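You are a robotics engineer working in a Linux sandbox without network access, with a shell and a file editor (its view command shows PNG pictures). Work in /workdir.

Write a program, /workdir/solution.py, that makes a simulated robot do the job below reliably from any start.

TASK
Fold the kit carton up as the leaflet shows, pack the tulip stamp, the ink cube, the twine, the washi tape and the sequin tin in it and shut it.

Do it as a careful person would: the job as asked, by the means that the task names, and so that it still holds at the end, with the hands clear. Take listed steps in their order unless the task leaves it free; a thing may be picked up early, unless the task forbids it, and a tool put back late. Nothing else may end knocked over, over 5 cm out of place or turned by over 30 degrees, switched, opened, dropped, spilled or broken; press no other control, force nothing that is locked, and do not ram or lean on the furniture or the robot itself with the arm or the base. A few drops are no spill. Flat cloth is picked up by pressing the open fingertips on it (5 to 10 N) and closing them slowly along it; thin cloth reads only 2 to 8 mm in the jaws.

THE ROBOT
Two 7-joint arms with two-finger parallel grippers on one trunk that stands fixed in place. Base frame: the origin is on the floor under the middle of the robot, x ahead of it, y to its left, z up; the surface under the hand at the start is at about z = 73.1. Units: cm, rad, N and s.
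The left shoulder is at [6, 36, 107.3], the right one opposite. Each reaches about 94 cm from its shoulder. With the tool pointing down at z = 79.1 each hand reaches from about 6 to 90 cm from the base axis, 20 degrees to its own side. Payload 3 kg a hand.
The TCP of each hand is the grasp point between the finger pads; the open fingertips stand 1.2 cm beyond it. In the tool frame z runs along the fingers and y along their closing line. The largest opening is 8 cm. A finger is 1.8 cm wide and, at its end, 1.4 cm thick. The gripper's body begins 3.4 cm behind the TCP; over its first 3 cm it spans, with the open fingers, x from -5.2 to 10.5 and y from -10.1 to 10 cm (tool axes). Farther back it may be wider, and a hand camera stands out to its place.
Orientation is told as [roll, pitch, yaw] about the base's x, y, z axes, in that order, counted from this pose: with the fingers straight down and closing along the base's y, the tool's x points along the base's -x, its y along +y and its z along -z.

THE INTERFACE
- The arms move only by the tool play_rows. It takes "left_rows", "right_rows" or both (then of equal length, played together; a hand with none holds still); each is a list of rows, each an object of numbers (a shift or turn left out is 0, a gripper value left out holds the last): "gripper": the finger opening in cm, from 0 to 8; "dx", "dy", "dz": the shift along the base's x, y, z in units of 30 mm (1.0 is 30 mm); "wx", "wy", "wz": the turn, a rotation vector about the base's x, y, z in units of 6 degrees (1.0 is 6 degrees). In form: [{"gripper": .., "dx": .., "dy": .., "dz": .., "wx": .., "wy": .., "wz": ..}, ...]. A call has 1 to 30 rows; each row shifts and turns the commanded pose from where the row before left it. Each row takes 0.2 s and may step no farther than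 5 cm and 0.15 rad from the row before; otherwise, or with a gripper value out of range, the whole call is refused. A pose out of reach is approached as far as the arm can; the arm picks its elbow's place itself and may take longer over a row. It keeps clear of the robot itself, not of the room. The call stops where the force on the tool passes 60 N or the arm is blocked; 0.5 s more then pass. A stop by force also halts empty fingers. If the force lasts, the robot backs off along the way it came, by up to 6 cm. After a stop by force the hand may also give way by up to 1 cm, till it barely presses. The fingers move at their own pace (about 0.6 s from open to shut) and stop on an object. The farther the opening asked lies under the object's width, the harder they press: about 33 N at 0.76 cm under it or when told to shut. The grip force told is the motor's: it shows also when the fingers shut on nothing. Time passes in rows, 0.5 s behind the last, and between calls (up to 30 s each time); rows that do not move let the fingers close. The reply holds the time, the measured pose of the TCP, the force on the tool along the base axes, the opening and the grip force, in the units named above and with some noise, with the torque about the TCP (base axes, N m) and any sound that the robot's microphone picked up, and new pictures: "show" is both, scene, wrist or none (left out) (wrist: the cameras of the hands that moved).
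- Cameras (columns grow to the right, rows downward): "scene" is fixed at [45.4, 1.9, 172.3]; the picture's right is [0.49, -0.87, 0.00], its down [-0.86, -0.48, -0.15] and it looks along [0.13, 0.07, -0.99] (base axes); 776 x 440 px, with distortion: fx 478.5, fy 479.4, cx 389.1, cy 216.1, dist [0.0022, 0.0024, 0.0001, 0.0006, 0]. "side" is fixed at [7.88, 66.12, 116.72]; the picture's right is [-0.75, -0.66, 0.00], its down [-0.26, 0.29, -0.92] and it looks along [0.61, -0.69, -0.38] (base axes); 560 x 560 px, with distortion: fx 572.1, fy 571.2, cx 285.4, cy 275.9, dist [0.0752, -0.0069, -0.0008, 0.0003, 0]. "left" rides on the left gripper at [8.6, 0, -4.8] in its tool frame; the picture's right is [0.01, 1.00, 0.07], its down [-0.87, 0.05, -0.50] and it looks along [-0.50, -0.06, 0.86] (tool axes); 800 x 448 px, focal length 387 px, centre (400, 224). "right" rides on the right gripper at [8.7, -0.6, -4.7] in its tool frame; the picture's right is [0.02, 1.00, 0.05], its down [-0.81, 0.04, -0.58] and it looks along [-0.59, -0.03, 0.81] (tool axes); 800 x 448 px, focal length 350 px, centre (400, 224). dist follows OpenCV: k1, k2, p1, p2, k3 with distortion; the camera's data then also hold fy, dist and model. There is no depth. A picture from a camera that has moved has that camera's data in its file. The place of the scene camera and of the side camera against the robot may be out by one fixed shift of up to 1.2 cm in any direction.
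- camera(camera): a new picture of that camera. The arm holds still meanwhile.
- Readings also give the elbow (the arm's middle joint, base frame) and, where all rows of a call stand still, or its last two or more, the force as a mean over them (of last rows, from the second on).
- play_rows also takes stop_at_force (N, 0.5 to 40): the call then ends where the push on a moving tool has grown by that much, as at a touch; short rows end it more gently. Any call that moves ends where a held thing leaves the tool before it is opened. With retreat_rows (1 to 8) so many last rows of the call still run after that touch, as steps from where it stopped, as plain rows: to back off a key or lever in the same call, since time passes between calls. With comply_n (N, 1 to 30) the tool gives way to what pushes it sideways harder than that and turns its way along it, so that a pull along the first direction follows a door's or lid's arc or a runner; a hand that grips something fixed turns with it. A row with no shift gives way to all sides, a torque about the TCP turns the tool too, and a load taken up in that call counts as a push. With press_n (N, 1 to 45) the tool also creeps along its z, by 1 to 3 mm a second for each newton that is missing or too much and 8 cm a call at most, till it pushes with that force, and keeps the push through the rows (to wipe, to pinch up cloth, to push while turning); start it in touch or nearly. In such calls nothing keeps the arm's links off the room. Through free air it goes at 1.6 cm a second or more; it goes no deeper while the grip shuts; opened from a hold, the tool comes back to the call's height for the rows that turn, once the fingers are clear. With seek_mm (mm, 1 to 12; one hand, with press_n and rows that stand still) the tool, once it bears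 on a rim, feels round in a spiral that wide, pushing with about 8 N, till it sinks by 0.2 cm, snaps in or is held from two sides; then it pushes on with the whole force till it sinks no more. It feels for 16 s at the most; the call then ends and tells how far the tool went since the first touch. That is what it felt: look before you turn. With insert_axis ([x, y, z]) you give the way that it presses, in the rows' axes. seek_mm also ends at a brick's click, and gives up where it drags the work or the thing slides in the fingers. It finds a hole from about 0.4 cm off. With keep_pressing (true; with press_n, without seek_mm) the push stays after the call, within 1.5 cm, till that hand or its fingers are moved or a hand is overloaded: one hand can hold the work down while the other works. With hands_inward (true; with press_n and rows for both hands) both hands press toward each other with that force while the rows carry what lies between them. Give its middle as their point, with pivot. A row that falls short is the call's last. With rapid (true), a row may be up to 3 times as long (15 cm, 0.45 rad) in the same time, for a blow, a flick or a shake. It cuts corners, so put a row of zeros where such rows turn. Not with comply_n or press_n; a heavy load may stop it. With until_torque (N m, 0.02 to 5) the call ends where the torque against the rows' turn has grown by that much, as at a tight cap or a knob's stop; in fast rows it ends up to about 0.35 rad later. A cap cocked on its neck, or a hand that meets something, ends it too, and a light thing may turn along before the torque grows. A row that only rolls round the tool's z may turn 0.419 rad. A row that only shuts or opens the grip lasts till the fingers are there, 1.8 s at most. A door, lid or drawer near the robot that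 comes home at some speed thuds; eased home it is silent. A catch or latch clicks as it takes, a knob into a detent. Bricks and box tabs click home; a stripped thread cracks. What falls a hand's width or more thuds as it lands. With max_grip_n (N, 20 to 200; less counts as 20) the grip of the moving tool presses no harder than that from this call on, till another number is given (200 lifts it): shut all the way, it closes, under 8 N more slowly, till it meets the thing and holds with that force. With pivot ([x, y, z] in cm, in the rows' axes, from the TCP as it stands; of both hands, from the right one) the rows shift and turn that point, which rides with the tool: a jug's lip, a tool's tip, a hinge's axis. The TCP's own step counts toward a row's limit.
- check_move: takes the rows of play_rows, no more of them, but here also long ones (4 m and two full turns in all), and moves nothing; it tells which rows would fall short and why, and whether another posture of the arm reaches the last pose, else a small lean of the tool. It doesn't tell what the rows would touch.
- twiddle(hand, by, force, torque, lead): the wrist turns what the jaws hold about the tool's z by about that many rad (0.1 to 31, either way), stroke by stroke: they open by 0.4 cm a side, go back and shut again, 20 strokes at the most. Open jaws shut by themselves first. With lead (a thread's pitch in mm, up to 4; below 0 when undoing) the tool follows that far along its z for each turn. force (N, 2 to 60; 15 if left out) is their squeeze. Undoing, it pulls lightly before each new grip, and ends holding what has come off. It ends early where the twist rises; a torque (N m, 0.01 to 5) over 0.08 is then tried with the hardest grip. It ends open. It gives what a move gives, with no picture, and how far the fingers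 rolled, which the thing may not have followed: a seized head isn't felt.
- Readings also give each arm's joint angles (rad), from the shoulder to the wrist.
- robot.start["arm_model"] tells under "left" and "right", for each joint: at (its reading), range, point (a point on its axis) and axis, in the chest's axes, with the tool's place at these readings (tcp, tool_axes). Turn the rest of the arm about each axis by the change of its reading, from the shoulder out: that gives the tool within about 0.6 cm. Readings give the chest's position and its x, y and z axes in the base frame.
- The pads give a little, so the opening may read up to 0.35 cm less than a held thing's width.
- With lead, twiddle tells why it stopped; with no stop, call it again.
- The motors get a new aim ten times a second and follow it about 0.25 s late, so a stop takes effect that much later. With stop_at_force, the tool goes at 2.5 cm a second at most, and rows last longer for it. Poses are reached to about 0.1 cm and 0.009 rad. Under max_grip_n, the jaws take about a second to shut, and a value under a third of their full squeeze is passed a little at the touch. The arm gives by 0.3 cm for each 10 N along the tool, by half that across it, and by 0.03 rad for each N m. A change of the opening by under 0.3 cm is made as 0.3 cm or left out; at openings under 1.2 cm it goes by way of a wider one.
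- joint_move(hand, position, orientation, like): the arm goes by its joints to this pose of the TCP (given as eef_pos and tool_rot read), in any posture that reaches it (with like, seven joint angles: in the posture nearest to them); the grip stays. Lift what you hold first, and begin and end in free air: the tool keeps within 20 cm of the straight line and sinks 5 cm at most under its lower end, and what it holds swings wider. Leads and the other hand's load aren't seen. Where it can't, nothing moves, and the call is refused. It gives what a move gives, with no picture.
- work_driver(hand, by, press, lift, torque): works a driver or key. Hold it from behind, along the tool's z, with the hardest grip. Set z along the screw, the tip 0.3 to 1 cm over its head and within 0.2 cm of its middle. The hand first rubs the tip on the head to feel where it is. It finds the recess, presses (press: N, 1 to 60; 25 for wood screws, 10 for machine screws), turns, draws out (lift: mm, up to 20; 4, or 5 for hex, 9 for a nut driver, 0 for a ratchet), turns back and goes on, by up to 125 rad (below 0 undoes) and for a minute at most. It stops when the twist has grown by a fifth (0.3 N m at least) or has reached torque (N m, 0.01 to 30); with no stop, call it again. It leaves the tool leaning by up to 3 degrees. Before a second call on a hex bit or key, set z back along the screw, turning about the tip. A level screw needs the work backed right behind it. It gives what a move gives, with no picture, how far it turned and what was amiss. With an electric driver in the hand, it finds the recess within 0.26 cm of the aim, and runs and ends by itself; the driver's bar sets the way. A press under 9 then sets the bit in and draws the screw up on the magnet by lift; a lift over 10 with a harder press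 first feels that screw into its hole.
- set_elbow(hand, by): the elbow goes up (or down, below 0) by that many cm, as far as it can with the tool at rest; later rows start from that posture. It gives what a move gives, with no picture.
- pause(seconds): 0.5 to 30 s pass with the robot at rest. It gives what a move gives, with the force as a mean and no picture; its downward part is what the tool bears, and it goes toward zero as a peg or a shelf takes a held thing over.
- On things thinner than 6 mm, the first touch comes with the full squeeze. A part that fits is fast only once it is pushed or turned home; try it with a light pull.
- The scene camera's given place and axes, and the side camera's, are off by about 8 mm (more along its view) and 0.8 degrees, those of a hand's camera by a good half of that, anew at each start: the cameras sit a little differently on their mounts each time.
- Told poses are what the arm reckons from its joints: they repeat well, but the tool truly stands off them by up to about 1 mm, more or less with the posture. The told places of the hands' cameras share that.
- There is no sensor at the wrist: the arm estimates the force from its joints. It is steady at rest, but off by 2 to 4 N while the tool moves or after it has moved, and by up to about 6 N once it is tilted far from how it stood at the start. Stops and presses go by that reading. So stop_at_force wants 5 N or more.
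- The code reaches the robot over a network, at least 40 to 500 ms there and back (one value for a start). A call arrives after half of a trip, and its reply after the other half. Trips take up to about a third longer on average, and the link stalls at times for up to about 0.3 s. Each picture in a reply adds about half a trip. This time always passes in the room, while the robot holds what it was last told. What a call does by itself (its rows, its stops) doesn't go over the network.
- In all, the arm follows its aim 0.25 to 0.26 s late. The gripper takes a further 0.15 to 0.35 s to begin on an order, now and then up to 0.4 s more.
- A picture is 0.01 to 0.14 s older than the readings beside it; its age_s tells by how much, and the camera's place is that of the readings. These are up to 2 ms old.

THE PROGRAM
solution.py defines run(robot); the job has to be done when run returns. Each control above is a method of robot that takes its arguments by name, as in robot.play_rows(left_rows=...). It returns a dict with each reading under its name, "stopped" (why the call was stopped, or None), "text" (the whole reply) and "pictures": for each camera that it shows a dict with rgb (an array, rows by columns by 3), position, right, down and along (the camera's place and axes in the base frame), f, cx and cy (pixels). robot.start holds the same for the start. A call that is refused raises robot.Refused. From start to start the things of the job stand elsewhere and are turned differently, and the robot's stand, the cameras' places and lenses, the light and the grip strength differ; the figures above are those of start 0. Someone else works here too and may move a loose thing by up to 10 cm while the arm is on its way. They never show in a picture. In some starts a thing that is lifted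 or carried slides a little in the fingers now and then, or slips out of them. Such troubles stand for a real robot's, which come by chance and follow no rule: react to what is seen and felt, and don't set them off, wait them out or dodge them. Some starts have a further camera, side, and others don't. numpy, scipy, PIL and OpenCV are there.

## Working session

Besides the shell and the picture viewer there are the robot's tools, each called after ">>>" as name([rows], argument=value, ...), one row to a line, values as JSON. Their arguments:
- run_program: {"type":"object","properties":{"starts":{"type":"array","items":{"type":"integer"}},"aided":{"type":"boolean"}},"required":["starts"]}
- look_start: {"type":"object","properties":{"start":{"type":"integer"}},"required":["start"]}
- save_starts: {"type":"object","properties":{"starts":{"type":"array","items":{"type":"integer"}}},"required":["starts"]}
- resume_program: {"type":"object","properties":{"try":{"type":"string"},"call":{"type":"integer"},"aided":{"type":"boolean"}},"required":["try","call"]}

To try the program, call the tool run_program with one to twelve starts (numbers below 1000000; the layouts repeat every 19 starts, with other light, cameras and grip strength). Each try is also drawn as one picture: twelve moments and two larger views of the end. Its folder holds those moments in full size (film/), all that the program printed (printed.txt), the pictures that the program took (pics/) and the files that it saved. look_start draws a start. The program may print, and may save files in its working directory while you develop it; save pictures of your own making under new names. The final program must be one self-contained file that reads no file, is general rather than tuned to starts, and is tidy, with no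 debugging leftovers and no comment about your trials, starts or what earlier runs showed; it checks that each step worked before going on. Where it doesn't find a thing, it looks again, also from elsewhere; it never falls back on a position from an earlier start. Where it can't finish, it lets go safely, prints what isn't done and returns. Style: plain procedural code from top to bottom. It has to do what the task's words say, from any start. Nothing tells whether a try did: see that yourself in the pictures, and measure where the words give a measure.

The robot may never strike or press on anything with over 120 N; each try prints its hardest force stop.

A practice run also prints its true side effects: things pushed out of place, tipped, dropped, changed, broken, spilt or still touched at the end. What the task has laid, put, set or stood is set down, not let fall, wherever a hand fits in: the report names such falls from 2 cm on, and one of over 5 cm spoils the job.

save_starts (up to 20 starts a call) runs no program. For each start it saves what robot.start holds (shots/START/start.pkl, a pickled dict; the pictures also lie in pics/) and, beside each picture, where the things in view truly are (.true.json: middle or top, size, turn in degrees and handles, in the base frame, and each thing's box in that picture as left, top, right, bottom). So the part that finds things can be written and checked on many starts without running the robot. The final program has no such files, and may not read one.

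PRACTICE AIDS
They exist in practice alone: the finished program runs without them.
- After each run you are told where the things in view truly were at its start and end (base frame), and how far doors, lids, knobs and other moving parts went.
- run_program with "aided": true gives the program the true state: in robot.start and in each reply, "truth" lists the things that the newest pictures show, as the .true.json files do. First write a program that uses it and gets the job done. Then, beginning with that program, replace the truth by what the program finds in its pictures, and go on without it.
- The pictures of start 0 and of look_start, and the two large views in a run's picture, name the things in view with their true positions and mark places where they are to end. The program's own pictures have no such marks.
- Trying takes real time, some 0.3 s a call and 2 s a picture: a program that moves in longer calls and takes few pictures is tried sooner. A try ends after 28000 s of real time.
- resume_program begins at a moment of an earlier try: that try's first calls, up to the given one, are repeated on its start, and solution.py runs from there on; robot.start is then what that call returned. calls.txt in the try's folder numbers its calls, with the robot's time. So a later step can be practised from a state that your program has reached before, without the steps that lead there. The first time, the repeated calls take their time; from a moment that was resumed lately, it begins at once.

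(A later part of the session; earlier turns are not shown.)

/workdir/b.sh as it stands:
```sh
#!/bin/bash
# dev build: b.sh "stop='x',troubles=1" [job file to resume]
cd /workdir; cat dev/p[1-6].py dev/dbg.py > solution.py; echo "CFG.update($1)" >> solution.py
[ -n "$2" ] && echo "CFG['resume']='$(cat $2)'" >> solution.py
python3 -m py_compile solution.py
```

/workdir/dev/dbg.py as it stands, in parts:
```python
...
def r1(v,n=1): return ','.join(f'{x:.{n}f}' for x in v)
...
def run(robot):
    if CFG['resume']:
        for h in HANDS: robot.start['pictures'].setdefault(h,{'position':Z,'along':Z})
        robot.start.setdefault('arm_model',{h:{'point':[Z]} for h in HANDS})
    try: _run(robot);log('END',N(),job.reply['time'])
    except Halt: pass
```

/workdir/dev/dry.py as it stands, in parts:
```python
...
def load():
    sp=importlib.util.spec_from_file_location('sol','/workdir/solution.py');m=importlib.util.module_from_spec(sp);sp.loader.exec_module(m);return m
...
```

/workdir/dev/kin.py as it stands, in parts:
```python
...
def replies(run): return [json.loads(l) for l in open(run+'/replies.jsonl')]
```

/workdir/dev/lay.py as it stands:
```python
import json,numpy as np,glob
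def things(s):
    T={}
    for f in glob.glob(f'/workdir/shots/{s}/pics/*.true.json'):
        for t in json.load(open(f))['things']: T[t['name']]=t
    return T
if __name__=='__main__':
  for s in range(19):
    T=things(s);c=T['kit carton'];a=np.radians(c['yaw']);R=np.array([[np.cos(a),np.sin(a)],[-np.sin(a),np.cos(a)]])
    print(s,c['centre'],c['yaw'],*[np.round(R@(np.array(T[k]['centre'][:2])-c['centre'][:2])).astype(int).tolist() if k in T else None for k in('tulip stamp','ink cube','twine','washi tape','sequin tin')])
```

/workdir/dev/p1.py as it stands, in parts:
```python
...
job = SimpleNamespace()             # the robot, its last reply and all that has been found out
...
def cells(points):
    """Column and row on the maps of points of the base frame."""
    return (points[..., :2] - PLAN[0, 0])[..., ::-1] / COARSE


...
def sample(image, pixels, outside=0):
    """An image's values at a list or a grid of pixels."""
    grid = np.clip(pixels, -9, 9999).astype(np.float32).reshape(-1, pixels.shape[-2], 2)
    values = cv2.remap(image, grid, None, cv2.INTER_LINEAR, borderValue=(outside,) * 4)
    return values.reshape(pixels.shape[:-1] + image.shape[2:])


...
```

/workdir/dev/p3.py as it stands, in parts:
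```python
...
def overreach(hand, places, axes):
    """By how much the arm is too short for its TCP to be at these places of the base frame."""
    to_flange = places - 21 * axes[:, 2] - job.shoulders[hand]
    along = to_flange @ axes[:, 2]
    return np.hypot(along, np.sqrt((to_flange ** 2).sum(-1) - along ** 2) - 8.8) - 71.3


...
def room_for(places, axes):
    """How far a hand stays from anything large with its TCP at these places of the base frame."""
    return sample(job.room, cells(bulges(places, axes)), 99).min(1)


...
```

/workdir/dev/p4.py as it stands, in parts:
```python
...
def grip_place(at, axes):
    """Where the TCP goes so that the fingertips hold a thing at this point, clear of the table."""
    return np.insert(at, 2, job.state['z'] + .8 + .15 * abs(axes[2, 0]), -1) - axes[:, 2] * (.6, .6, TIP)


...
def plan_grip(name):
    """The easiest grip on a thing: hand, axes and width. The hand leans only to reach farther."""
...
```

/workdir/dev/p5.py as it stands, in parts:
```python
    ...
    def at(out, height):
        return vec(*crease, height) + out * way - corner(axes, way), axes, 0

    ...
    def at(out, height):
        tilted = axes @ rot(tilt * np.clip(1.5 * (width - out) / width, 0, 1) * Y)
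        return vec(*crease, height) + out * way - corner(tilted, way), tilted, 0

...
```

```bash
cd /workdir && ls runs/070_start201 | head -30; sed -n 45,70p runs/070_start201/log.txt | cut -c1-420; sed -n 104,112p runs/070_start201/log.txt | cut -c1-520; cat dev/dry.py
```

```text
calls.txt
film
film.png
job00_4.b64
job01_132.b64
job01_144.b64
job01_156.b64
job01_42.b64
job01_77.b64
log.txt
looks.jsonl
pics
printed.txt
replies.jsonl
solution.py
  n59 t165 lift:506<travel:532 L[4.91,42.60,22.01] F[0,1,-0] g5.35 R[-6.73,-42.42,32.83] F[0,0,2] g8.01 C[-0.0,-0.1,0.1] y-0 t0
  n60 t170 travel:534<park:549 L[-45.62,54.24,32.72] F[-0,-0,-1] g7.95 R[-6.71,-42.36,32.80] F[1,1,2] g8.01 C[-0.0,-0.1,0.1] y-0 t0
  n61 t172 park:551<keep_track:623 L[-45.49,54.28,32.81] F[-0,1,-0] g7.95 R[-6.72,-42.38,32.81] F[1,1,3] g8.01 C[-0.0,-0.1,0.1] y-0 t0
look n63 keep_track seen156 err[0.04,0.05] y0.2
  n64 t180 travel:534<pick_up:725 L[4.33,30.45,22.07] F[-1,1,-2] g7.95 R[-6.76,-42.38,32.81] F[1,0,3] g8.01 C[-0.0,-0.1,0.1] y-0 t0
  n65 t182 travel:534<pick_up:725 L[9.52,27.96,11.98] F[-0,2,-2] g7.95 R[-6.74,-42.38,32.80] F[1,1,3] g8.01 C[-0.0,-0.1,0.1] y-0 t0
found n66 ink cube left yaw-202 lean33 ink :0.91/0.11
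  n67 t185 lift:506<travel:532 L[9.52,27.98,16.04] F[-1,3,-2] g7.95 R[-6.73,-42.38,32.80] F[1,0,3] g8.01 C[-0.0,-0.1,0.1] y-0 t0
  n68 t188 travel:534<pick_up:738 L[16.25,28.23,5.87] F[-1,2,-2] g5.77 R[-6.74,-42.37,32.80] F[1,1,3] g8.01 C[-0.0,-0.1,0.1] y-0 t0 ink [89.9,12.6,0.9]t0
  n69 t191 pick_up:739<make_room:872 L[16.18,28.25,2.01] F[1,4,-1] g5.77 R[-6.74,-42.37,32.80] F[1,1,3] g8.01 C[-0.0,-0.1,0.1] y-0 t0
  n70 t195 pick_up:741<make_room:872 L[16.18,28.25,2.00] F[1,4,-1] g0.0 R[-6.74,-42.37,32.80] F[1,0,3] g8.01 C[-0.0,-0.1,0.1] y-0 t0
TROUBLE n70 the ink cube was not gripped
  n71 t198 dwell:435<let_go:1396 L[16.18,28.25,2.00] F[1,4,-1] g0.0 R[-6.74,-42.37,32.80] F[1,0,3] g8.01 C[-0.0,-0.1,0.1] y-0 t0
  n72 t200 let_go:1406 L[16.18,28.25,2.00] F[1,4,-1] g7.98 R[-6.74,-42.37,32.80] F[1,1,3] g8.01 C[-0.0,-0.1,0.1] y-0 t0
  n73 t203 lift:506<let_go:1408 L[16.21,28.24,18.08] F[1,1,-3] g7.98 R[-6.74,-42.37,32.80] F[1,0,2] g8.01 C[-0.0,-0.1,0.1] y-0 t0
  n74 t205 lift:506<travel:532 L[16.22,28.24,22.05] F[0,2,-2] g7.98 R[-6.74,-42.39,32.79] F[1,0,2] g8.01 C[-0.0,-0.1,0.1] y-0 t0
  n75 t211 travel:534<park:549 L[-39.71,51.77,31.50] F[1,-1,1] g7.98 R[-6.72,-42.38,32.79] F[1,-0,1] g8.01 C[-0.0,-0.1,0.1] y-0 t0
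  n76 t213 travel:534<park:549 L[-45.52,54.20,32.90] F[0,0,-0] g7.98 R[-6.73,-42.38,32.80] F[-0,-0,1] g8.01 C[-0.0,-0.1,0.1] y-0 t0
  n77 t219 park:551 L[-45.49,54.27,32.86] F[-1,0,-0] g7.98 R[-6.74,-42.39,32.81] F[2,0,1] g8.01 C[-0.0,-0.1,0.1] y-0 t0
STEP 1 lay_out n77 t219 at 62.05,-15.27,338.21,73.19
look n79 keep_track seen155 err[0.05,0.06] y0.1
found n79 ['ink cube'] left yaw0 lean0
  n80 t226 travel:534<view:562 L[-3.52,32.64,32.95] F[-1,-1,1] g7.98 R[-6.68,-42.40,32.81] F[1,2,0] g8.01 C[-0.0,-0.1,0.1] y-0 t0
  n82 t230 travel:534<park:549 L[-45.42,54.25,32.77] F[2,0,0] g7.98 R[-6.69,-42.39,32.81] F[0,1,0] g8.01 C[-0.0,-0.1,0.1] y-0 t0
  n83 t235 travel:534<view:562 L[-45.42,54.25,32.77] F[0,-0,1] g7.98 R[8.64,2.53,32.95] F[0,1,-0] g8.01 C[-0.0,-0.1,0.1] y-0 t0
  n85 t240 travel:534<park:549 L[-45.42,54.24,32.77] F[-1,1,-0] g7.98 R[-6.91,-42.34,32.82] F[1,1,2] g8.01 C[-0.0,-0.1,0.1] y-0 t0
look n122 keep_track seen158 err[0.03,0.05] y0.2
  n123 t355 travel:534<pick_up:725 L[11.47,35.99,13.39] F[-1,1,-0] g7.98 R[-6.88,-42.27,32.77] F[0,0,1] g7.98 C[-0.0,-0.1,0.1] y-0 t0
found n124 ink cube left yaw-22 lean18 ink :0.88/0.10
  n125 t357 lift:506<travel:532 L[11.45,35.98,16.02] F[0,2,-1] g7.98 R[-6.88,-42.28,32.77] F[0,0,1] g7.98 C[-0.0,-0.1,0.1] y-0 t0
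  n126 t361 travel:534<pick_up:738 L[13.90,36.06,6.04] F[1,3,-0] g5.77 R[-6.88,-42.27,32.77] F[1,0,2] g7.98 C[-0.0,-0.1,0.1] y-0 t0
  n127 t362 pick_up:739<make_room:872 L[14.03,36.07,5.23] F[-0,3,0] g5.77 R[-6.88,-42.28,32.77] F[1,0,2] g7.98 C[-0.0,-0.1,0.1] y-0 t0
TROUBLE n127 the left arm fell short
  n128 t365 dwell:435<let_go:1396 L[14.04,36.06,5.26] F[-0,3,0] g5.77 R[-6.88,-42.27,32.77] F[1,0,2] g7.98 C[-0.0,-0.1,0.1] y-0 t0
  n129 t367 let_go:1406 L[14.04,36.06,5.26] F[-0,3,0] g7.98 R[-6.88,-42.28,32.77] F[1,0,2] g7.98 C[-0.0,-0.1,0.1] y-0 t0
import sys,os,pickle,json,glob,importlib.util,base64,zlib,itertools
sys.path[:0]=['/workdir/dev','/workdir']
from kin import *
from lay import things
def load():
    sp=importlib.util.spec_from_file_location('sol','/workdir/solution.py');m=importlib.util.module_from_spec(sp);sp.loader.exec_module(m);return m
class Fake:
    class Refused(Exception): pass
    def __init__(s,m,lay):
        s.m=m;s.start=pickle.load(open(f'/workdir/shots/{lay}/start.pkl','rb'));s._n=1;s.t=0;s.bad={};s.by={};m.fake=s
        T={}
        for k in(lay,lay+19,lay+38):
            if os.path.exists(f'/workdir/shots/{k}'): T.update(things(k))
        s.T=T;s.rack=[(k,np.array(t['centre']),m.rot(t['yaw']*m.Z),np.array(t['size'])/2) for k,t in T.items() if k.startswith('model') or 'rack' in k]
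        s.q={h:np.array(s.start[h+'_joint angles']) for h in M};s.g={h:8 for h in M};s.c={h:(np.array(s.start[h+'_eef_pos']),fk(h,s.q[h])[1]) for h in M}
    def flag(s,kind,v,lim,what):
        s.by[s.step,kind]=min(s.by.get((s.step,kind),99),v)
        if v<lim and v<s.bad.get((s.who,kind),(99,))[0]: s.step=s.step;s.bad[s.who,kind]=(round(float(v),2),what)
    def check(s,hands):
        m=s.m;sh={h:shapes(h,s.q[h],s.g[h]) for h in M};z=m.job.state['z']
        d=dist(sh['left'],sh['right']);s.flag('arms',d[0],1.8,d[1:])
        rims=m.carton_rims(m.job.state)[0];up=rims[:,2]>z+.4;names=np.repeat(list(m.PANELS),[r.shape[1] for r in m.RIMS.values()])
        for h in hands:
            X,r,N=cloud(sh[h]);zz=X[:,2]-r-z+np.array([9*(n in('tip','fing')) for n in N]);s.flag('low',zz.min(),.25,h[0]+N[zz.argmin()])
            for b in s.rack: d=bsd(b,X)-r;s.flag('rack',d.min(),1.5,h[0]+N[d.argmin()]+' '+b[0])
            for k,t in m.job.things.items():
                if k!=getattr(m.job.held,'name',0) and np.linalg.norm(t.at-s.c[h][0][:2])>1:
                    d=np.maximum(np.linalg.norm(X[:,:2]-t.at,axis=1)-2.4,X[:,2]-z-2.2)-r;s.flag('thing',d.min(),.3,h[0]+N[d.argmin()]+' '+k)
            if up.any():
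                for b in sh[h][1]:
                    if b[0] in('tip','fing') and s.who.split(':')[0] not in('travel','hold_down','set_down','raise_sides','fold_wings','fold_front_ears','fold_back_ears','fold_flap'): continue
                    d=bsd(b,rims[up]);s.flag('card',d.min(),.3,h[0]+b[0]+' '+names[up][d.argmin()]+' @'+m.r1(m.local(*s.c[h],0)[0]))
            mm=np.minimum(s.q[h]-M[h]['range'][:,0],M[h]['range'][:,1]-s.q[h]);s.flag('lim',mm.min(),.05,h[0]+str(mm.argmin()+1))
    def reply(s,stop=None):
        s._n+=1;r={'stopped':stop,'time':s.t,'pictures':s.start['pictures'],'text':'heard: click'}
        for h in M:
            p,R=s.c[h];r.update({h+'_eef_pos':p.tolist(),h+'_tool_rot':Rot.from_matrix(R@R0).as_euler('xyz').tolist(),h+'_contact_force':[0,0,0],h+'_finger_gap':s.g[h] or (.8 if getattr(s,'who','')[:7] in('release','hold_tr') else 4.2),h+'_joint angles':s.q[h].tolist()})
        return r
    def play_rows(s,left_rows=None,right_rows=None,**k):
        f=sys._getframe(1);who=[]
        while f and f.f_code.co_name not in('attempt','wrapped','run'):
            if f.f_code.co_name not in('move','go','nudge','load'): who.append(f'{f.f_code.co_name}:{f.f_lineno}')
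            f=f.f_back
        s.who='<'.join(who[:2]);s.step=who[-1].split(':')[0];n=len(left_rows or right_rows);assert n<=30
        for i in range(n):
            hands=[]
            for h,rows in(('left',left_rows),('right',right_rows)):
                if not rows: continue
                hands+=[h];w=rows[i];d=3*np.array([w[a] for a in('dx','dy','dz')]);o=6*np.array([w[a] for a in('wx','wy','wz')]);assert np.linalg.norm(d)<=5 and np.linalg.norm(o)<=8.59
                s.c[h]=(s.c[h][0]+d,Rot.from_rotvec(o,degrees=True).as_matrix()@s.c[h][1]);s.g[h]=w.get('gripper',s.g[h])
                s.q[h],e=ik(h,s.q[h],*s.c[h]);s.flag('IK',-e*100,-.3,h)
            if (i%4==3 or i==n-1) if 'stop_at_force' not in k else i==5: s.check(hands)
        s.t+=n*.2+.7
        if k.get('stop_at_force',99)<9: h=hands[0];s.c[h]=(s.c[h][0]+[0,0,.7],s.c[h][1]);return s.reply('touch')
        return s.reply()
    def joint_move(s,hand,position,orientation,like):
        s.c[hand]=(np.array(position,float),R0);s.q[hand],e=ik(hand,like,*s.c[hand],n=200);return s.reply()
    def camera(s,camera): return s.reply()
    def pause(s,seconds): return s.reply()
def dry(f,stop=None,pre=None):
    m=load();pre and pre(m);lay=int(f.split('start')[1].split('/')[0])%19;r=Fake(m,lay)
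    J=pickle.loads(zlib.decompress(base64.b64decode(open(f).read())));J[2].pop('aim',0);J[2].pop('postures',0)
    m.CFG.update(resume=base64.b64encode(zlib.compress(pickle.dumps(J))),stop=stop,troubles=1);m.look=lambda *a:[0,0];m.agreement=lambda p,s:-abs(s['lid']-getattr(m,'LIDNOW',0));m.log=lambda *a:print(*a) if 'TROUBLE' in a[0] else None;m.note=m._note;m.print=lambda *a:0
    m.spot_things=lambda *a:{k:m.SimpleNamespace(**{**vars(t),'at':t.at.copy(),'score':.9}) for k,t in m.job.things.items()}
    sh=m.is_shut
    def is_shut():
        m.LIDNOW=m.job.state['lid'];r=sh();r or m.job.state.update(back=36,lid=2);return r
    m.is_shut=is_shut
    picks=[];pa=m.put_aside
    def put(h,ax,taken):
        n=m.job.held.name;a=m.job.things[n].at;pa(h,ax,taken);picks.append(f"{h[0]}:{n[:3]}({m.r1(a,0)})>({m.r1(m.job.things[n].at,0)})")
    m.put_aside=put
    os.makedirs('/tmp/fk',exist_ok=True);os.chdir('/tmp/fk');m.run(r);w=m.work_pose()
    return lay,f"work {w['x']:.0f},{w['y']:.0f} t{r.t:.0f} "+' '.join(picks),r.bad
if __name__=='__main__':
    from multiprocessing import Pool
    R=Pool(2).starmap(dry,[(os.path.abspath(f),sys.argv[1]) for f in sys.argv[2:]]);A={}
    for lay,t,bad in R:
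        print(lay,t)
        for k,v in bad.items(): A.setdefault(k,[]).append((v,lay))
    for k,v in A.items(): print(*k,*min(v)[0],[l for _,l in sorted(v)] if len(v)<len(R) else 'all')
```

```bash
cd /workdir && python3 - <<'E'
import json
R=[json.loads(l) for l in open('runs/070_start201/replies.jsonl')]
print(R[0].keys())
for r in R:
    if r.get('n') in (123,125,126,127,128,139):
        print(json.dumps(r)[:1500]);print()
E
cat dev/kin.py | head -60
```

```text
dict_keys(['n', 'who', 'stopped', 'text', 'time', 'left_eef_pos', 'left_tool_rot', 'left_contact_force', 'left_mean force', 'left_moment', 'left_finger_gap', 'left_grasp_force', 'left_joint angles', 'left_elbow', 'right_eef_pos', 'right_tool_rot', 'right_contact_force', 'right_mean force', 'right_moment', 'right_finger_gap', 'right_grasp_force', 'right_joint angles', 'right_elbow', "left joints allow a turn about the tool's z of", 'chest position', 'chest axes'])
{"n": 123, "who": ["travel:534", "pick_up:725", "make_room:872", "lay_out:928"], "stopped": null, "text": "time: 354.6\nleft_eef_pos: [86.08, 13.88, 86.58]\nleft_tool_rot: [-0.002, -0.314, -0.393]\nleft_contact_force: [-0.1, 1.5, -0.4]\nleft_mean force: [-0.1, 1.53, -0.21]\nleft_moment: [-0.15, -0.04, -0.23]\nleft_finger_gap: 7.98\nleft_grasp_force: 0.0\nleft_joint angles: [0.236, 1.026, 0.044, 1.096, 0.009, 0.709, -0.145]\nleft_elbow: [36.32, 28.29, 116.6]\nright_eef_pos: [39.94, -51.94, 105.96]\nright_tool_rot: [0.002, -0.002, -0.003]\nright_contact_force: [0.4, 0.1, 0.9]\nright_mean force: [0.29, 0.15, 1.04]\nright_moment: [-0.02, 0.16, -0.04]\nright_finger_gap: 7.98\nright_grasp_force: 0.3\nright_joint angles: [-0.225, -0.534, -0.202, 2.62, -0.117, 1.051, -0.339]\nright_elbow: [-3.3, -35.59, 138.61]\nleft joints allow a turn about the tool's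 z of: [3.84, -2.443]\nchest position: [-0.0, 0.01, 107.3]\nchest axes: [[1.0, 0.0, 0.0], [0.0, 1.0, 0.0], [0.0, 0.0, 1.0]]", "time": 354.6, "left_eef_pos": [86.08, 13.88, 86.58], "left_tool_rot": [-0.002, -0.314, -0.393], "left_contact_force": [-0.1, 1.5, -0.4], "left_mean force": [-0.1, 1.53, -0.21], "left_moment": [-0.15, -0.04, -0.23], "left_finger_gap": 7.98, "left_grasp_force": 0.0, "left_joint angles": [0.236, 1.026, 0.044, 1.096, 0.009, 0.709, -0.145], "left_elbow": [36.32, 28.29, 116.6], "right_eef_pos": [39.94, -51.94, 105.96], "right_tool_rot": [0.002, -0.002, -0.003], "right_contact_force": [0.4, 0.1, 0.9], "right_mean forc

{"n": 125, "who": ["lift:506", "travel:532", "pick_up:738", "make_room:872", "lay_out:928"], "stopped": null, "text": "time: 357.2\nleft_eef_pos: [86.06, 13.88, 89.21]\nleft_tool_rot: [-0.002, -0.314, -0.393]\nleft_contact_force: [1.0, 2.1, -1.3]\nleft_moment: [-0.29, -0.04, -0.18]\nleft_finger_gap: 7.98\nleft_grasp_force: 0.0\nleft_joint angles: [0.236, 0.984, 0.045, 1.103, 0.009, 0.745, -0.143]\nleft_elbow: [35.91, 28.39, 117.9]\nright_eef_pos: [39.94, -51.95, 105.96]\nright_tool_rot: [0.002, -0.002, -0.003]\nright_contact_force: [0.4, 0.0, 1.0]\nright_moment: [-0.02, 0.14, -0.04]\nright_finger_gap: 7.98\nright_grasp_force: 0.0\nright_joint angles: [-0.225, -0.534, -0.202, 2.62, -0.117, 1.051, -0.339]\nright_elbow: [-3.3, -35.59, 138.61]\nleft joints allow a turn about the tool's z of: [3.84, -2.443]\nchest position: [-0.0, 0.01, 107.3]\nchest axes: [[1.0, 0.0, 0.0], [0.0, 1.0, 0.0], [0.0, 0.0, 1.0]]", "time": 357.2, "left_eef_pos": [86.06, 13.88, 89.21], "left_tool_rot": [-0.002, -0.314, -0.393], "left_contact_force": [1.0, 2.1, -1.3], "left_moment": [-0.29, -0.04, -0.18], "left_finger_gap": 7.98, "left_grasp_force": 0.0, "left_joint angles":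 [0.236, 0.984, 0.045, 1.103, 0.009, 0.745, -0.143], "left_elbow": [35.91, 28.39, 117.9], "right_eef_pos": [39.94, -51.95, 105.96], "right_tool_rot": [0.002, -0.002, -0.003], "right_contact_force": [0.4, 0.0, 1.0], "right_moment": [-0.02, 0.14, -0.04], "right_finger_gap": 7.98, "right_grasp_force": 0.0, "right_joint angles": [-0.225, -

{"n": 126, "who": ["travel:534", "pick_up:738", "make_room:872", "lay_out:928"], "stopped": null, "text": "time: 361.0\nleft_eef_pos: [88.36, 13.04, 79.23]\nleft_tool_rot: [-0.002, -0.314, -0.391]\nleft_contact_force: [2.0, 2.6, -0.4]\nleft_mean force: [1.49, 2.3, -0.74]\nleft_moment: [-0.4, 0.2, 0.05]\nleft_finger_gap: 5.77\nleft_grasp_force: 0.0\nleft_joint angles: [0.25, 1.372, 0.044, 0.649, 0.003, 0.81, -0.143]\nleft_elbow: [37.5, 27.59, 105.5]\nright_eef_pos: [39.94, -51.94, 105.96]\nright_tool_rot: [0.002, -0.002, -0.003]\nright_contact_force: [0.8, -0.1, 1.9]\nright_mean force: [0.64, -0.12, 1.81]\nright_moment: [0.02, 0.18, -0.05]\nright_finger_gap: 7.98\nright_grasp_force: 0.1\nright_joint angles: [-0.225, -0.534, -0.202, 2.62, -0.117, 1.051, -0.339]\nright_elbow: [-3.3, -35.59, 138.61]\nleft joints allow a turn about the tool's z of: [3.665, -2.269]\nchest position: [-0.0, 0.01, 107.3]\nchest axes: [[1.0, 0.0, 0.0], [0.0, 1.0, 0.0], [0.0, 0.0, 1.0]]", "time": 361.0, "left_eef_pos": [88.36, 13.04, 79.23], "left_tool_rot": [-0.002, -0.314, -0.391], "left_contact_force": [2.0, 2.6, -0.4], "left_mean force": [1.49, 2.3, -0.74], "left_moment": [-0.4, 0.2, 0.05], "left_finger_gap": 5.77, "left_grasp_force": 0.0, "left_joint angles": [0.25, 1.372, 0.044, 0.649, 0.003, 0.81, -0.143], "left_elbow": [37.5, 27.59, 105.5], "right_eef_pos": [39.94, -51.94, 105.96], "right_tool_rot": [0.002, -0.002, -0.003], "right_contact_force": [0.8, -0.1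, 1.9], "right_mean force": [0.64, -0.1

{"n": 127, "who": ["pick_up:739", "make_room:872", "lay_out:928"], "stopped": null, "text": "time: 362.1\nleft_eef_pos: [88.49, 13.0, 78.42]\nleft_tool_rot: [-0.002, -0.314, -0.391]\nleft_contact_force: [0.8, 2.7, 0.1]\nleft_moment: [-0.54, 0.14, 0.08]\nleft_finger_gap: 5.77\nleft_grasp_force: 0.1\nleft_joint angles: [0.257, 1.515, 0.038, 0.405, 0.009, 0.911, -0.143]\nleft_elbow: [36.89, 27.6, 100.79]\nleft hand out of reach, approached as far as the arm can: row 3 (row 3: the arm is stretched; short by 0.4 cm and 0.0 rad)\nright_eef_pos: [39.94, -51.95, 105.96]\nright_tool_rot: [0.002, -0.002, -0.003]\nright_contact_force: [0.8, -0.1, 2.1]\nright_moment: [0.03, 0.17, -0.06]\nright_finger_gap: 7.98\nright_grasp_force: 0.1\nright_joint angles: [-0.225, -0.534, -0.202, 2.62, -0.117, 1.051, -0.339]\nright_elbow: [-3.3, -35.59, 138.61]\nleft joints allow a turn about the tool's z of: [3.491, -2.269]\nchest position: [-0.0, 0.01, 107.3]\nchest axes: [[1.0, 0.0, 0.0], [0.0, 1.0, 0.0], [0.0, 0.0, 1.0]]", "time": 362.1, "left_eef_pos": [88.49, 13.0, 78.42], "left_tool_rot": [-0.002, -0.314, -0.391], "left_contact_force": [0.8, 2.7, 0.1], "left_moment": [-0.54, 0.14, 0.08], "left_finger_gap": 5.77, "left_grasp_force": 0.1, "left_joint angles": [0.257, 1.515, 0.038, 0.405, 0.009, 0.911, -0.143], "left_elbow": [36.89, 27.6, 100.79], "left hand out of reach, approached as far as the arm can": "row 3 (row 3: the arm is stretched; short by 0.4 cm and 0.0 rad)", "right_eef_pos": [39.94, -51

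{"n": 128, "who": ["dwell:435", "let_go:1396"], "stopped": null, "text": "time: 364.7\nleft_eef_pos: [88.5, 12.99, 78.45]\nleft_tool_rot: [-0.002, -0.314, -0.391]\nleft_contact_force: [0.8, 2.6, 0.0]\nleft_mean force: [0.81, 2.63, 0.02]\nleft_moment: [-0.53, 0.12, 0.06]\nleft_finger_gap: 5.77\nleft_grasp_force: 0.0\nleft_joint angles: [0.257, 1.515, 0.038, 0.405, 0.009, 0.911, -0.143]\nleft_elbow: [36.89, 27.6, 100.79]\nright_eef_pos: [39.94, -51.94, 105.96]\nright_tool_rot: [0.002, -0.002, -0.003]\nright_contact_force: [0.7, -0.1, 2.1]\nright_mean force: [0.73, -0.13, 2.09]\nright_moment: [0.01, 0.17, -0.06]\nright_finger_gap: 7.98\nright_grasp_force: 0.1\nright_joint angles: [-0.225, -0.534, -0.202, 2.62, -0.117, 1.051, -0.339]\nright_elbow: [-3.3, -35.59, 138.61]\nchest position: [-0.0, 0.01, 107.3]\nchest axes: [[1.0, 0.0, 0.0], [0.0, 1.0, 0.0], [0.0, 0.0, 1.0]]", "time": 364.7, "left_eef_pos": [88.5, 12.99, 78.45], "left_tool_rot": [-0.002, -0.314, -0.391], "left_contact_force": [0.8, 2.6, 0.0], "left_mean force": [0.81, 2.63, 0.02], "left_moment": [-0.53, 0.12, 0.06], "left_finger_gap": 5.77, "left_grasp_force": 0.0, "left_joint angles": [0.257, 1.515, 0.038, 0.405, 0.009, 0.911, -0.143], "left_elbow": [36.89, 27.6, 100.79], "right_eef_pos": [39.94, -51.94, 105.96], "right_tool_rot": [0.002, -0.002, -0.003], "right_contact_force": [0.7, -0.1, 2.1], "right_mean force": [0.73, -0.13, 2.09], "right_moment": [0.01, 0.17, -0.06], "right_finger_gap": 7.98, "right_grasp_force"

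{"n": 139, "who": ["pick_up:739", "make_room:872", "lay_out:928"], "stopped": null, "text": "time: 390.1\nleft_eef_pos: [88.53, 12.97, 78.54]\nleft_tool_rot: [-0.002, -0.314, -0.391]\nleft_contact_force: [0.6, 2.1, 0.5]\nleft_moment: [-0.12, 0.14, -0.12]\nleft_finger_gap: 5.77\nleft_grasp_force: 0.2\nleft_joint angles: [0.255, 1.475, 0.037, 0.476, 0.01, 0.88, -0.143]\nleft_elbow: [37.09, 27.59, 102.1]\nleft hand out of reach, approached as far as the arm can: row 3 (row 3: the arm is stretched; short by 0.4 cm and 0.0 rad)\nright_eef_pos: [39.95, -51.95, 105.97]\nright_tool_rot: [0.002, -0.002, -0.003]\nright_contact_force: [0.4, 0.3, 0.5]\nright_moment: [0.04, 0.1, -0.05]\nright_finger_gap: 7.98\nright_grasp_force: 0.1\nright_joint angles: [-0.225, -0.534, -0.202, 2.618, -0.117, 1.051, -0.339]\nright_elbow: [-3.3, -35.59, 138.61]\nleft joints allow a turn about the tool's z of: [3.491, -2.269]\nchest position: [-0.0, 0.01, 107.3]\nchest axes: [[1.0, 0.0, 0.0], [0.0, 1.0, 0.0], [0.0, 0.0, 1.0]]", "time": 390.1, "left_eef_pos": [88.53, 12.97, 78.54], "left_tool_rot": [-0.002, -0.314, -0.391], "left_contact_force": [0.6, 2.1, 0.5], "left_moment": [-0.12, 0.14, -0.12], "left_finger_gap": 5.77, "left_grasp_force": 0.2, "left_joint angles": [0.255, 1.475, 0.037, 0.476, 0.01, 0.88, -0.143], "left_elbow": [37.09, 27.59, 102.1], "left hand out of reach, approached as far as the arm can": "row 3 (row 3: the arm is stretched; short by 0.4 cm and 0.0 rad)", "right_eef_pos": [39.95, -51.

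import numpy as np,pickle,json
from scipy.spatial.transform import Rotation as Rot
R0=np.diag([-1.,1,-1])
_s=pickle.load(open('/workdir/shots/13/start.pkl','rb'))
M={h:{k:np.array(v,float) for k,v in m.items()} for h,m in _s['arm_model'].items()}
CH=np.array([0,0,107.3])
def rod(a,t):
    K=np.array([[0,-a[2],a[1]],[a[2],0,-a[0]],[-a[1],a[0],0]]);return np.eye(3)+np.sin(t)*K+(1-np.cos(t))*K@K
def fk(h,q):
    m=M[h];R=np.eye(3);t=CH.copy();P=[];A=[]
    for i in range(7):
        a=m['axis'][i]/np.linalg.norm(m['axis'][i]);p=m['point'][i]
        P.append(R@p+t);A.append(R@a)
        Q=rod(a,q[i]-m['at'][i]);t=t+R@(p-Q@p);R=R@Q
    return R@m['tcp']+t,R@m['tool_axes'].T,np.array(P),np.array(A)
def jac(p,P,A): return np.vstack([np.cross(A,p-P).T/100,A.T])
def ik(h,q,p,R,n=30,Wt=np.ones(7)):
    q=np.array(q,float);lo,hi=M[h]['range'].T
    for i in range(n):
        a,B,P,A=fk(h,q);e=np.r_[(p-a)/100,Rot.from_matrix(R@B.T).as_rotvec()]
        if np.abs(e).max()<1e-4: break
        J=jac(a,P,A)*Wt;d=Wt*(J.T@np.linalg.solve(J@J.T+1e-4*np.eye(6),e))
        q=np.clip(q+d*min(1,.15/np.abs(d).max()),lo,hi)
    return q,np.abs(e).max()
def shapes(h,q,g=8):
    """list of (name,kind,params): capsules (a,b,r) and boxes (c,R,half)"""
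    p,R,P,A=fk(h,q);x,y,z=R.T;w=P[4];a6=A[5]*(1 if h=='left' else -1)
    f=A[4]*np.sign(A[4]@(w-P[3]));s=1 if h=='left' else -1
    u=(P[2]-P[1])/31.6;ax=P[6]-10.7*z
    caps=[('upper',P[1],P[1]+22*u,6.3),('elbow',P[3]+5.5*A[3],P[3]-5.5*A[3],6.3),('fore',w-30*f,w-21*f,5.7),('fore2',w-20*f-4*a6,w-4*f-9*a6,3.6),
      ('l5',w-8.3*a6,w-5*a6,4.9),('l6a',w-2*a6,w+1.8*a6,5.0),('l6b',ax-4*z,ax+6.5*z,4.7),('l6c',w,ax,4.5),('pilot',ax+8*z,ax+8*z+6.3*s*y,3.0)]
    return caps,hand_boxes(p,R,g)
CR=Rot.from_euler('y',-32,degrees=True).as_matrix()
def hand_boxes(p,R,g):
    I=np.eye(3)
    b=[('body',(0,0,-4.4),I,(2.1,10.1,1.0)),('body2',(0,0,-8.2),I,(2.9,10.0,2.8)),('bbox',(-4.1,0,-5.4),I,(1.1,1.75,2.0)),('cam',(9.2,0,-5.9),CR,(1.4,1.6,1.3)),('rod',(5.6,0,-7.4),Rot.from_euler('y',-22,degrees=True).as_matrix(),(3,.5,.5))]
    for s in(1,-1):
        b+=[('tip',(0,s*(g/2+.7),.3),I,(.9,.7,.9)),('fing',(0,s*(g/2+1.5),-2),I,(1.05,1.1,1.4))]
    return [(n,p+R@np.array(c,float),R@Q,np.array(hf)) for n,c,Q,hf in b]
_G={}
def bpts(b):
    n,c,R,hf=b;k=tuple(hf)
    if k not in _G:
        ax=[np.linspace(-t,t,int(np.ceil(2*t/1.0))+1) for t in hf]
        g=np.stack(np.meshgrid(*ax),-1).reshape(-1,3);_G[k]=g[(np.abs(np.abs(g)-hf)<1e-6).sum(1)>=2]
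    return c+_G[k]@R.T
def bsd(b,X):
    d=np.abs((X-b[1])@b[2])-b[3];return np.linalg.norm(np.maximum(d,0),axis=1)+np.minimum(d.max(1),0)
def cloud(sh):
    caps,boxes=sh;X=[];r=[];N=[]
    for n,a,b,rr in caps:
        k=int(np.linalg.norm(a-b)/1.5)+2;X.append(np.linspace(a,b,k));r+=[rr]*k;N+=[n]*k
    for b in boxes:
        q=bpts(b);X.append(q);r+=[0]*len(q);N+=[b[0]]*len(q)
    return np.vstack(X),np.array(r),N
def dist(s1,s2):
    best=(99,'','')
    for k,(a,b) in enumerate(((s1,s2),(s2,s1))):
        X,r,N=cloud(a)
        for o in b[0]+b[1]:
```

```bash
cd /workdir && export OMP_NUM_THREADS=1 OPENBLAS_NUM_THREADS=1 && cat dev/lay.py | head -30; python3 - <<'E'
import sys
sys.path[:0]=['/workdir/dev']
from lay import things
import numpy as np
for k in range(19):
    T=things(k)
    far=[]
    for n,t in T.items():
        if any(w in n for w in('tulip','ink cube','twine','washi','sequin')):
            c=np.array(t['centre'][:2]);far.append((round(min(np.linalg.norm(c-(6,36)),np.linalg.norm(c-(6,-36))),1),n[:6],c.round(0).tolist()))
    print(k,sorted(far)[-2:])
E
grep -h -i -o "someone[^\"]*" runs/0[4-7]*/printed.txt | head
```

```text
import json,numpy as np,glob
def things(s):
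    T={}
    for f in glob.glob(f'/workdir/shots/{s}/pics/*.true.json'):
        for t in json.load(open(f))['things']: T[t['name']]=t
    return T
if __name__=='__main__':
  for s in range(19):
    T=things(s);c=T['kit carton'];a=np.radians(c['yaw']);R=np.array([[np.cos(a),np.sin(a)],[-np.sin(a),np.cos(a)]])
    print(s,c['centre'],c['yaw'],*[np.round(R@(np.array(T[k]['centre'][:2])-c['centre'][:2])).astype(int).tolist() if k in T else None for k in('tulip stamp','ink cube','twine','washi tape','sequin tin')])
0 [(np.float64(78.0), 'ink cu', [84.0, 30.0]), (np.float64(78.8), 'washi ', [76.0, 1.0])]
1 [(np.float64(80.0), 'ink cu', [81.0, 9.0]), (np.float64(84.7), 'twine', [84.0, -4.0])]
2 [(np.float64(72.8), 'washi ', [74.0, -11.0]), (np.float64(79.2), 'sequin', [83.0, 19.0])]
3 [(np.float64(74.0), 'washi ', [76.0, 12.0]), (np.float64(76.5), 'tulip ', [76.0, -5.0])]
4 [(np.float64(75.7), 'ink cu', [73.0, -1.0]), (np.float64(78.4), 'twine', [78.0, 4.0])]
5 [(np.float64(74.8), 'washi ', [74.0, -4.0]), (np.float64(76.7), 'sequin', [77.0, 7.0])]
6 [(np.float64(68.9), 'sequin', [74.0, 28.0]), (np.float64(71.3), 'twine', [71.0, -6.0])]
7 [(np.float64(72.2), 'sequin', [71.0, -5.0]), (np.float64(72.9), 'twine', [76.0, 15.0])]
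8 [(np.float64(77.8), 'washi ', [79.0, 9.0]), (np.float64(81.3), 'sequin', [87.0, -27.0])]
9 [(np.float64(84.3), 'ink cu', [84.0, -5.0]), (np.float64(85.0), 'tulip ', [89.0, 20.0])]
10 [(np.float64(79.4), 'tulip ', [81.0, 10.0]), (np.float64(85.5), 'ink cu', [90.0, 18.0])]
11 [(np.float64(76.8), 'twine', [79.0, -13.0]), (np.float64(87.6), 'ink cu', [88.0, 5.0])]
12 [(np.float64(70.2), 'tulip ', [67.0, -1.0]), (np.float64(73.0), 'washi ', [79.0, -43.0])]
13 [(np.float64(77.8), 'sequin', [77.0, -5.0]), (np.float64(83.4), 'tulip ', [81.0, 0.0])]
14 [(np.float64(76.7), 'twine', [82.0, 30.0]), (np.float64(80.0), 'sequin', [80.0, -4.0])]
15 [(np.float64(80.9), 'washi ', [80.0, 4.0]), (np.float64(81.3), 'sequin', [80.0, -3.0])]
16 [(np.float64(80.4), 'tulip ', [79.0, -2.0]), (np.float64(80.6), 'washi ', [84.0, -16.0])]
17 [(np.float64(80.6), 'ink cu', [80.0, -5.0]), (np.float64(82.4), 'tulip ', [83.0, 7.0])]
18 [(np.float64(71.2), 'sequin', [74.0, 14.0]), (np.float64(71.9), 'twine', [70.0, -4.0])]
```

View /workdir/runs/070_start201/film.png

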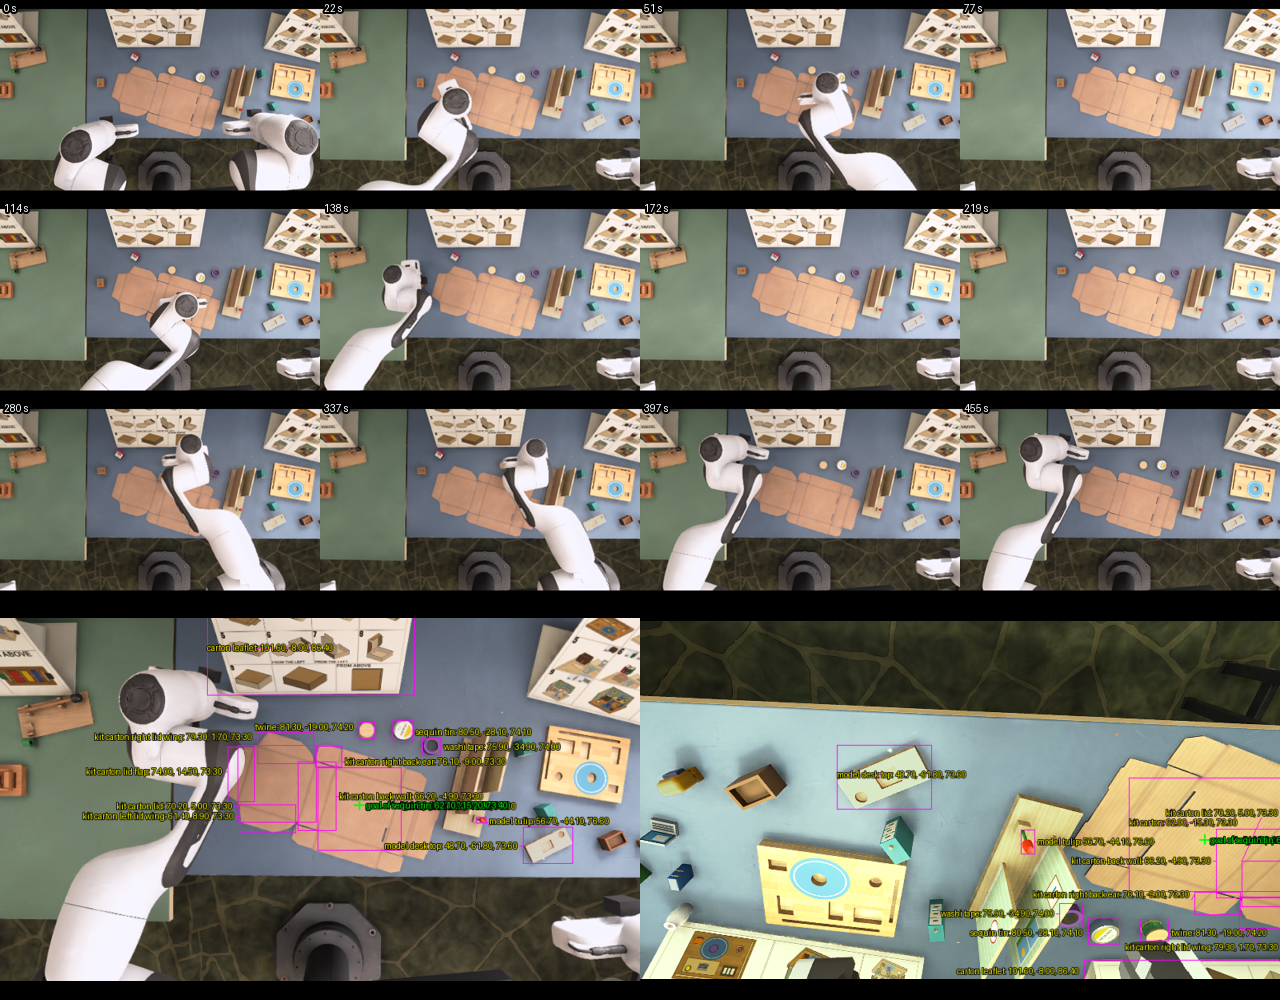

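```bash
cd /workdir && export OMP_NUM_THREADS=1 OPENBLAS_NUM_THREADS=1 && ls jobs | tr '\n' ' '; cat x.sh; cat dev/dbg.py | head -90; python3 - <<'E'
import json,glob,re
# moves by the other person: look for 'not gripped' or keep_track lost
import subprocess
print(subprocess.run("grep -h -i 'someone\\|moved' runs/0[5-7]*/printed.txt | head -5",shell=True,capture_output=True,text=True).stdout)
E
```

```text
start104 start105 start109 start113 start16 start200 start201 start202 start203 start204 start205 start206 start207 start208 start209 start38 start39 start40 start41 start42 start43 start44 start45 start46 start47 start51 start54 start57 start58 start59 start60 start68 start76 start80 start81 start82 start83 start84 start85 start86 start88 start89 start90 start91 start93 start94 start97 #!/bin/bash
# x.sh experiment.py jobfile : runs x() with the job's saved state
./b.sh "" $2; cat $1 >> solution.py; cat >> solution.py <<'F'
_ds=debug_steps
def debug_steps(steps):
    _ds(steps);job.aim={h:(*measured(h),job.reply[h+'_finger_gap'] if job.reply[h+'_grasp_force']<5 else 0) for h in HANDS};x();raise Halt
F
python3 -m py_compile solution.py


# ---- development only
import pickle, json, sys, base64, zlib
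AB={'left side':'near side','right side':'far side','left front ear':'near front ear','right front ear':'far front ear','left back ear':'near back ear','right back ear':'far back ear','front wall':'front','wall top':'top','inner wall':'inner','back wall':'back','lid':'lid','left lid wing':'near wing','right lid wing':'far wing','lid flap':'flap'}
SH=lambda k:''.join(w[0] for w in k.split()) if ' ' in k else k[:3]
D=SimpleNamespace(truth={},now={},n0=0,troubles=0,last={})
CFG=dict(stop=None,troubles=2,resume=None)
class Halt(BaseException): pass
def log(*a):
    with open('log.txt','a') as f: print(*a,file=f)
def N(): return job.robot._n+D.n0
def take(r):
    D.now={t['name']:t for t in r.get('truth') or []};D.truth.update(D.now)
_note,_snap,_run=note,snap,run
def r1(v,n=1): return ','.join(f'{x:.{n}f}' for x in v)
def note(reply):
    _note(reply);take(reply);f=sys._getframe(1);who=[]
    while f and f.f_code.co_name not in('attempt','wrapped','run'):
        if f.f_code.co_name not in('move','go','nudge'): who.append(f'{f.f_code.co_name}:{f.f_lineno}')
        f=f.f_back
    o,A=frame();s=f"  n{N()} t{reply['time']:.0f} {'<'.join(who[:2])}"
    for h in HANDS: s+=f" {h[0].upper()}[{r1((measured(h)[0]-o)@A,2)}] F[{r1(reply[h+'_contact_force']@A,0)}] g{reply[h+'_finger_gap']}"
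    c=D.now.get('kit carton')
    if c: s+=f" C[{r1((c['centre']-o)@A)}] y{wrap(c['yaw']-job.state['yaw']):.0f} t{c['tilt']}"
    for k,v in AB.items():
        t=D.now.get('kit carton '+k)
        if t and abs(t['now']-D.last.get(k,0))>1.5: s+=f" {SH(v)}={t['now']:.0f}";D.last[k]=t['now']
    for k in [*THINGS,'model window wall','wall rack','carton leaflet']:
        t=D.now.get(k)
        if t and np.linalg.norm(vec(*t['centre'])-D.last.setdefault(k,t['centre']))>.3: s+=f" {k[:4]}[{r1(t['centre']-job.state['z']*Z)}]t{t['tilt']}";D.last[k]=t['centre']
    if 'lock_front' in s and all('kit carton '+k in D.now for k in('front wall','wall top','inner wall')):
        a=np.cumsum([D.now['kit carton '+k]['now'] for k in('front wall','wall top','inner wall')]);s+=f" tab[{r1(vec(-8.68,.15)+sum(l*vec(*cos_sin(b))*(-1,1) for l,b in zip((5.1,.66,5.16),a)),2)}]"
    if reply['stopped']: s+=' STOP:'+reply['stopped'][11:100]
    s+=' '.join(re.findall('heard:.*',reply['text']))
    log(s)
    with open('replies.jsonl','a') as f: print(json.dumps({'n':N(),'who':who,**{k:v for k,v in reply.items() if k not in('pictures','truth')}},default=str),file=f)
def snap(camera):
    r=job.robot.camera(camera=camera);take(r);return {**r['pictures'][camera],'name':camera,'truth':D.now}
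def debug_look(seen,pictures):
    s=f'look n{N()} {sys._getframe(2).f_code.co_name} seen{seen:.0f}';T={k:v for p in pictures for k,v in p['truth'].items()};c=T.get('kit carton');o,A=frame()
    if c: s+=f" err[{r1(((o-c['centre'])@A)[:2],2)}] y{wrap(job.state['yaw']-c['yaw']):.1f}"
    for k,v in AB.items():
        t=T.get('kit carton '+k,{}).get('now')
        if t is not None and abs(t-job.state[v])>(10 if v in('top','inner') else 7): s+=f" !{SH(v)}={job.state[v]:.0f}/{t:.0f}"
        elif abs(job.state[v]-D.last.get(v+'_',0))>5: s+=f" {SH(v)}={job.state[v]:.0f}";D.last[v+'_']=job.state[v]
    log(s)
    with open('looks.jsonl','a') as f: print(json.dumps({'n':N(),'who':sys._getframe(2).f_code.co_name,'truth':T,'state':[[k,float(v)] for k,v in job.state.items()]}),file=f)
def debug_found(name,hand,axes,found):
    log(f'found n{N()}',name,hand,f'yaw{heading(hand,axes):.0f} lean{np.degrees(np.arccos(min(1,-axes[2,2]))):.0f}',*[f"{k[:4]}:{t.score:.2f}"+(f"/{np.linalg.norm(t.at-D.truth[k]['centre'][:2]):.2f}" if k in D.truth else f'@{r1(t.at)}') for k,t in found.items()])
def debug_trouble(t):
    log(f'TROUBLE n{N()}',str(t)[:150]);D.troubles+=1
    if D.troubles>=CFG['troubles']: raise Halt
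def debug_steps(steps):
    take(job.robot.start);first=0
    if CFG['resume']:
        first,D.n0,saved=pickle.loads(zlib.decompress(base64.b64decode(CFG['resume'])));vars(job).update(saved);D.n0-=job.robot._n
        for t in job.things.values(): t.doubt=getattr(t,'doubt',2)
        for h in HANDS:
            if np.linalg.norm(measured(h)[0]-job.aim[h][0])>2.6: job.aim[h]=(*measured(h),job.reply[h+'_finger_gap'])
    def wrap_step(i,step):
        def wrapped():
            saved={k:v for k,v in vars(job).items() if k not in('robot','reply','pictures')}
            open(f'job{i:02}_{N()}.b64','wb').write(base64.b64encode(zlib.compress(pickle.dumps((i,N(),saved)))))
            log(f"STEP {i} {step.__name__} n{N()} t{job.reply['time']:.0f} at",r1([job.state[k] for k in('x','y','yaw','z')],2))
            if CFG['stop'] in(i,step.__name__): raise Halt
            step()
        wrapped.__name__=step.__name__
        if step in FOLDS: FOLDS.append(wrapped)
        return wrapped
    return [wrap_step(i,s) for i,s in enumerate(steps)][first:]
def run(robot):
    if CFG['resume']:
        for h in HANDS: robot.start['pictures'].setdefault(h,{'position':Z,'along':Z})
        robot.start.setdefault('arm_model',{h:{'point':[Z]} for h in HANDS})
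    try: _run(robot);log('END',N(),job.reply['time'])
    except Halt: pass
up0.6 yaw-10 g4.26 moved0.0
up0.9 yaw16 g4.22 moved0.0
up0.35 yaw9 g4.29 moved0.0
up0.6 yaw-39 g4.29 moved0.0
up0.9 yaw-20 g4.26 moved0.0
```

```bash
cd /workdir && export OMP_NUM_THREADS=1 OPENBLAS_NUM_THREADS=1 && cat > dev/t_far.py <<'E'
import sys
sys.path[:0]=['/workdir/dev','/workdir']
from dry import *
def one(f):
    m=load();J=pickle.loads(zlib.decompress(base64.b64decode(open(f).read())));vars(m.job).update(J[2]);rng=np.random.default_rng(1);out=[];n=0
    lay=int(f.split('start')[1].split('/')[0])%19
    for name,t in m.job.things.items():
        at0,y0=t.at,t.yaw
        for i in range(40):
            a=rng.uniform(0,6.283);t.at=at0+rng.uniform(3,10)*np.array([np.cos(a),np.sin(a)]);t.yaw=y0+rng.uniform(-45,45)
            if m.sample(m.job.room,m.cells(t.at[None]),99)[0]<4 or min(np.linalg.norm(t.at-o.at) for o in m.job.things.values() if o is not t)<6.5: continue
            h,ax,w=m.plan_grip(name);p=m.grip_place(t.at[None],ax);n+=1
            o=m.overreach(h,p,ax)[0];r=m.room_for(p,ax)[0]
            if o>.3 or r<-1: out.append(f"{name[:3]}({m.r1(t.at,0)}) d{min(np.linalg.norm(t.at-s[:2]) for s in m.job.shoulders.values()):.0f} o{o:.1f} r{r:.1f}")
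        t.at,t.yaw=at0,y0
    return lay,n,out
if __name__=='__main__':
    from multiprocessing import Pool
    S=[38,39,40,41,42,43,44,45,46,47,200,201,202,203,204,205,206,207,208]
    tot=bad=0
    for lay,n,out in Pool(2).map(one,[f'/workdir/jobs/start{s}/job.b64' for s in S]):
        tot+=n;bad+=len(out)
        if out: print(lay,n,len(out),*out[:7],sep=' | ')
    print(bad,tot)
E
time python3 dev/t_far.py
```

```text
multiprocessing.pool.RemoteTraceback: 
"""
Traceback (most recent call last):
  File "/workdir/dev/t_far.py", line 5, in one
    m=load();J=pickle.loads(zlib.decompress(base64.b64decode(open(f).read())));vars(m.job).update(J[2]);rng=np.random.default_rng(1);out=[];n=0
                                                             ~~~~^^^
FileNotFoundError: [Errno 2] No such file or directory: '/workdir/jobs/start41/job.b64'
"""

The above exception was the direct cause of the following exception:

Traceback (most recent call last):
  File "/workdir/dev/t_far.py", line 21, in <module>
    for lay,n,out in Pool(2).map(one,[f'/workdir/jobs/start{s}/job.b64' for s in S]):
                     ~~~~~~~~~~~^^^^^^^^^^^^^^^^^^^^^^^^^^^^^^^^^^^^^^^^^^^^^^^^^^^^
FileNotFoundError: [Errno 2] No such file or directory: '/workdir/jobs/start41/job.b64'

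real	0m20.196s
user	0m38.645s
sys	0m0.099s
```

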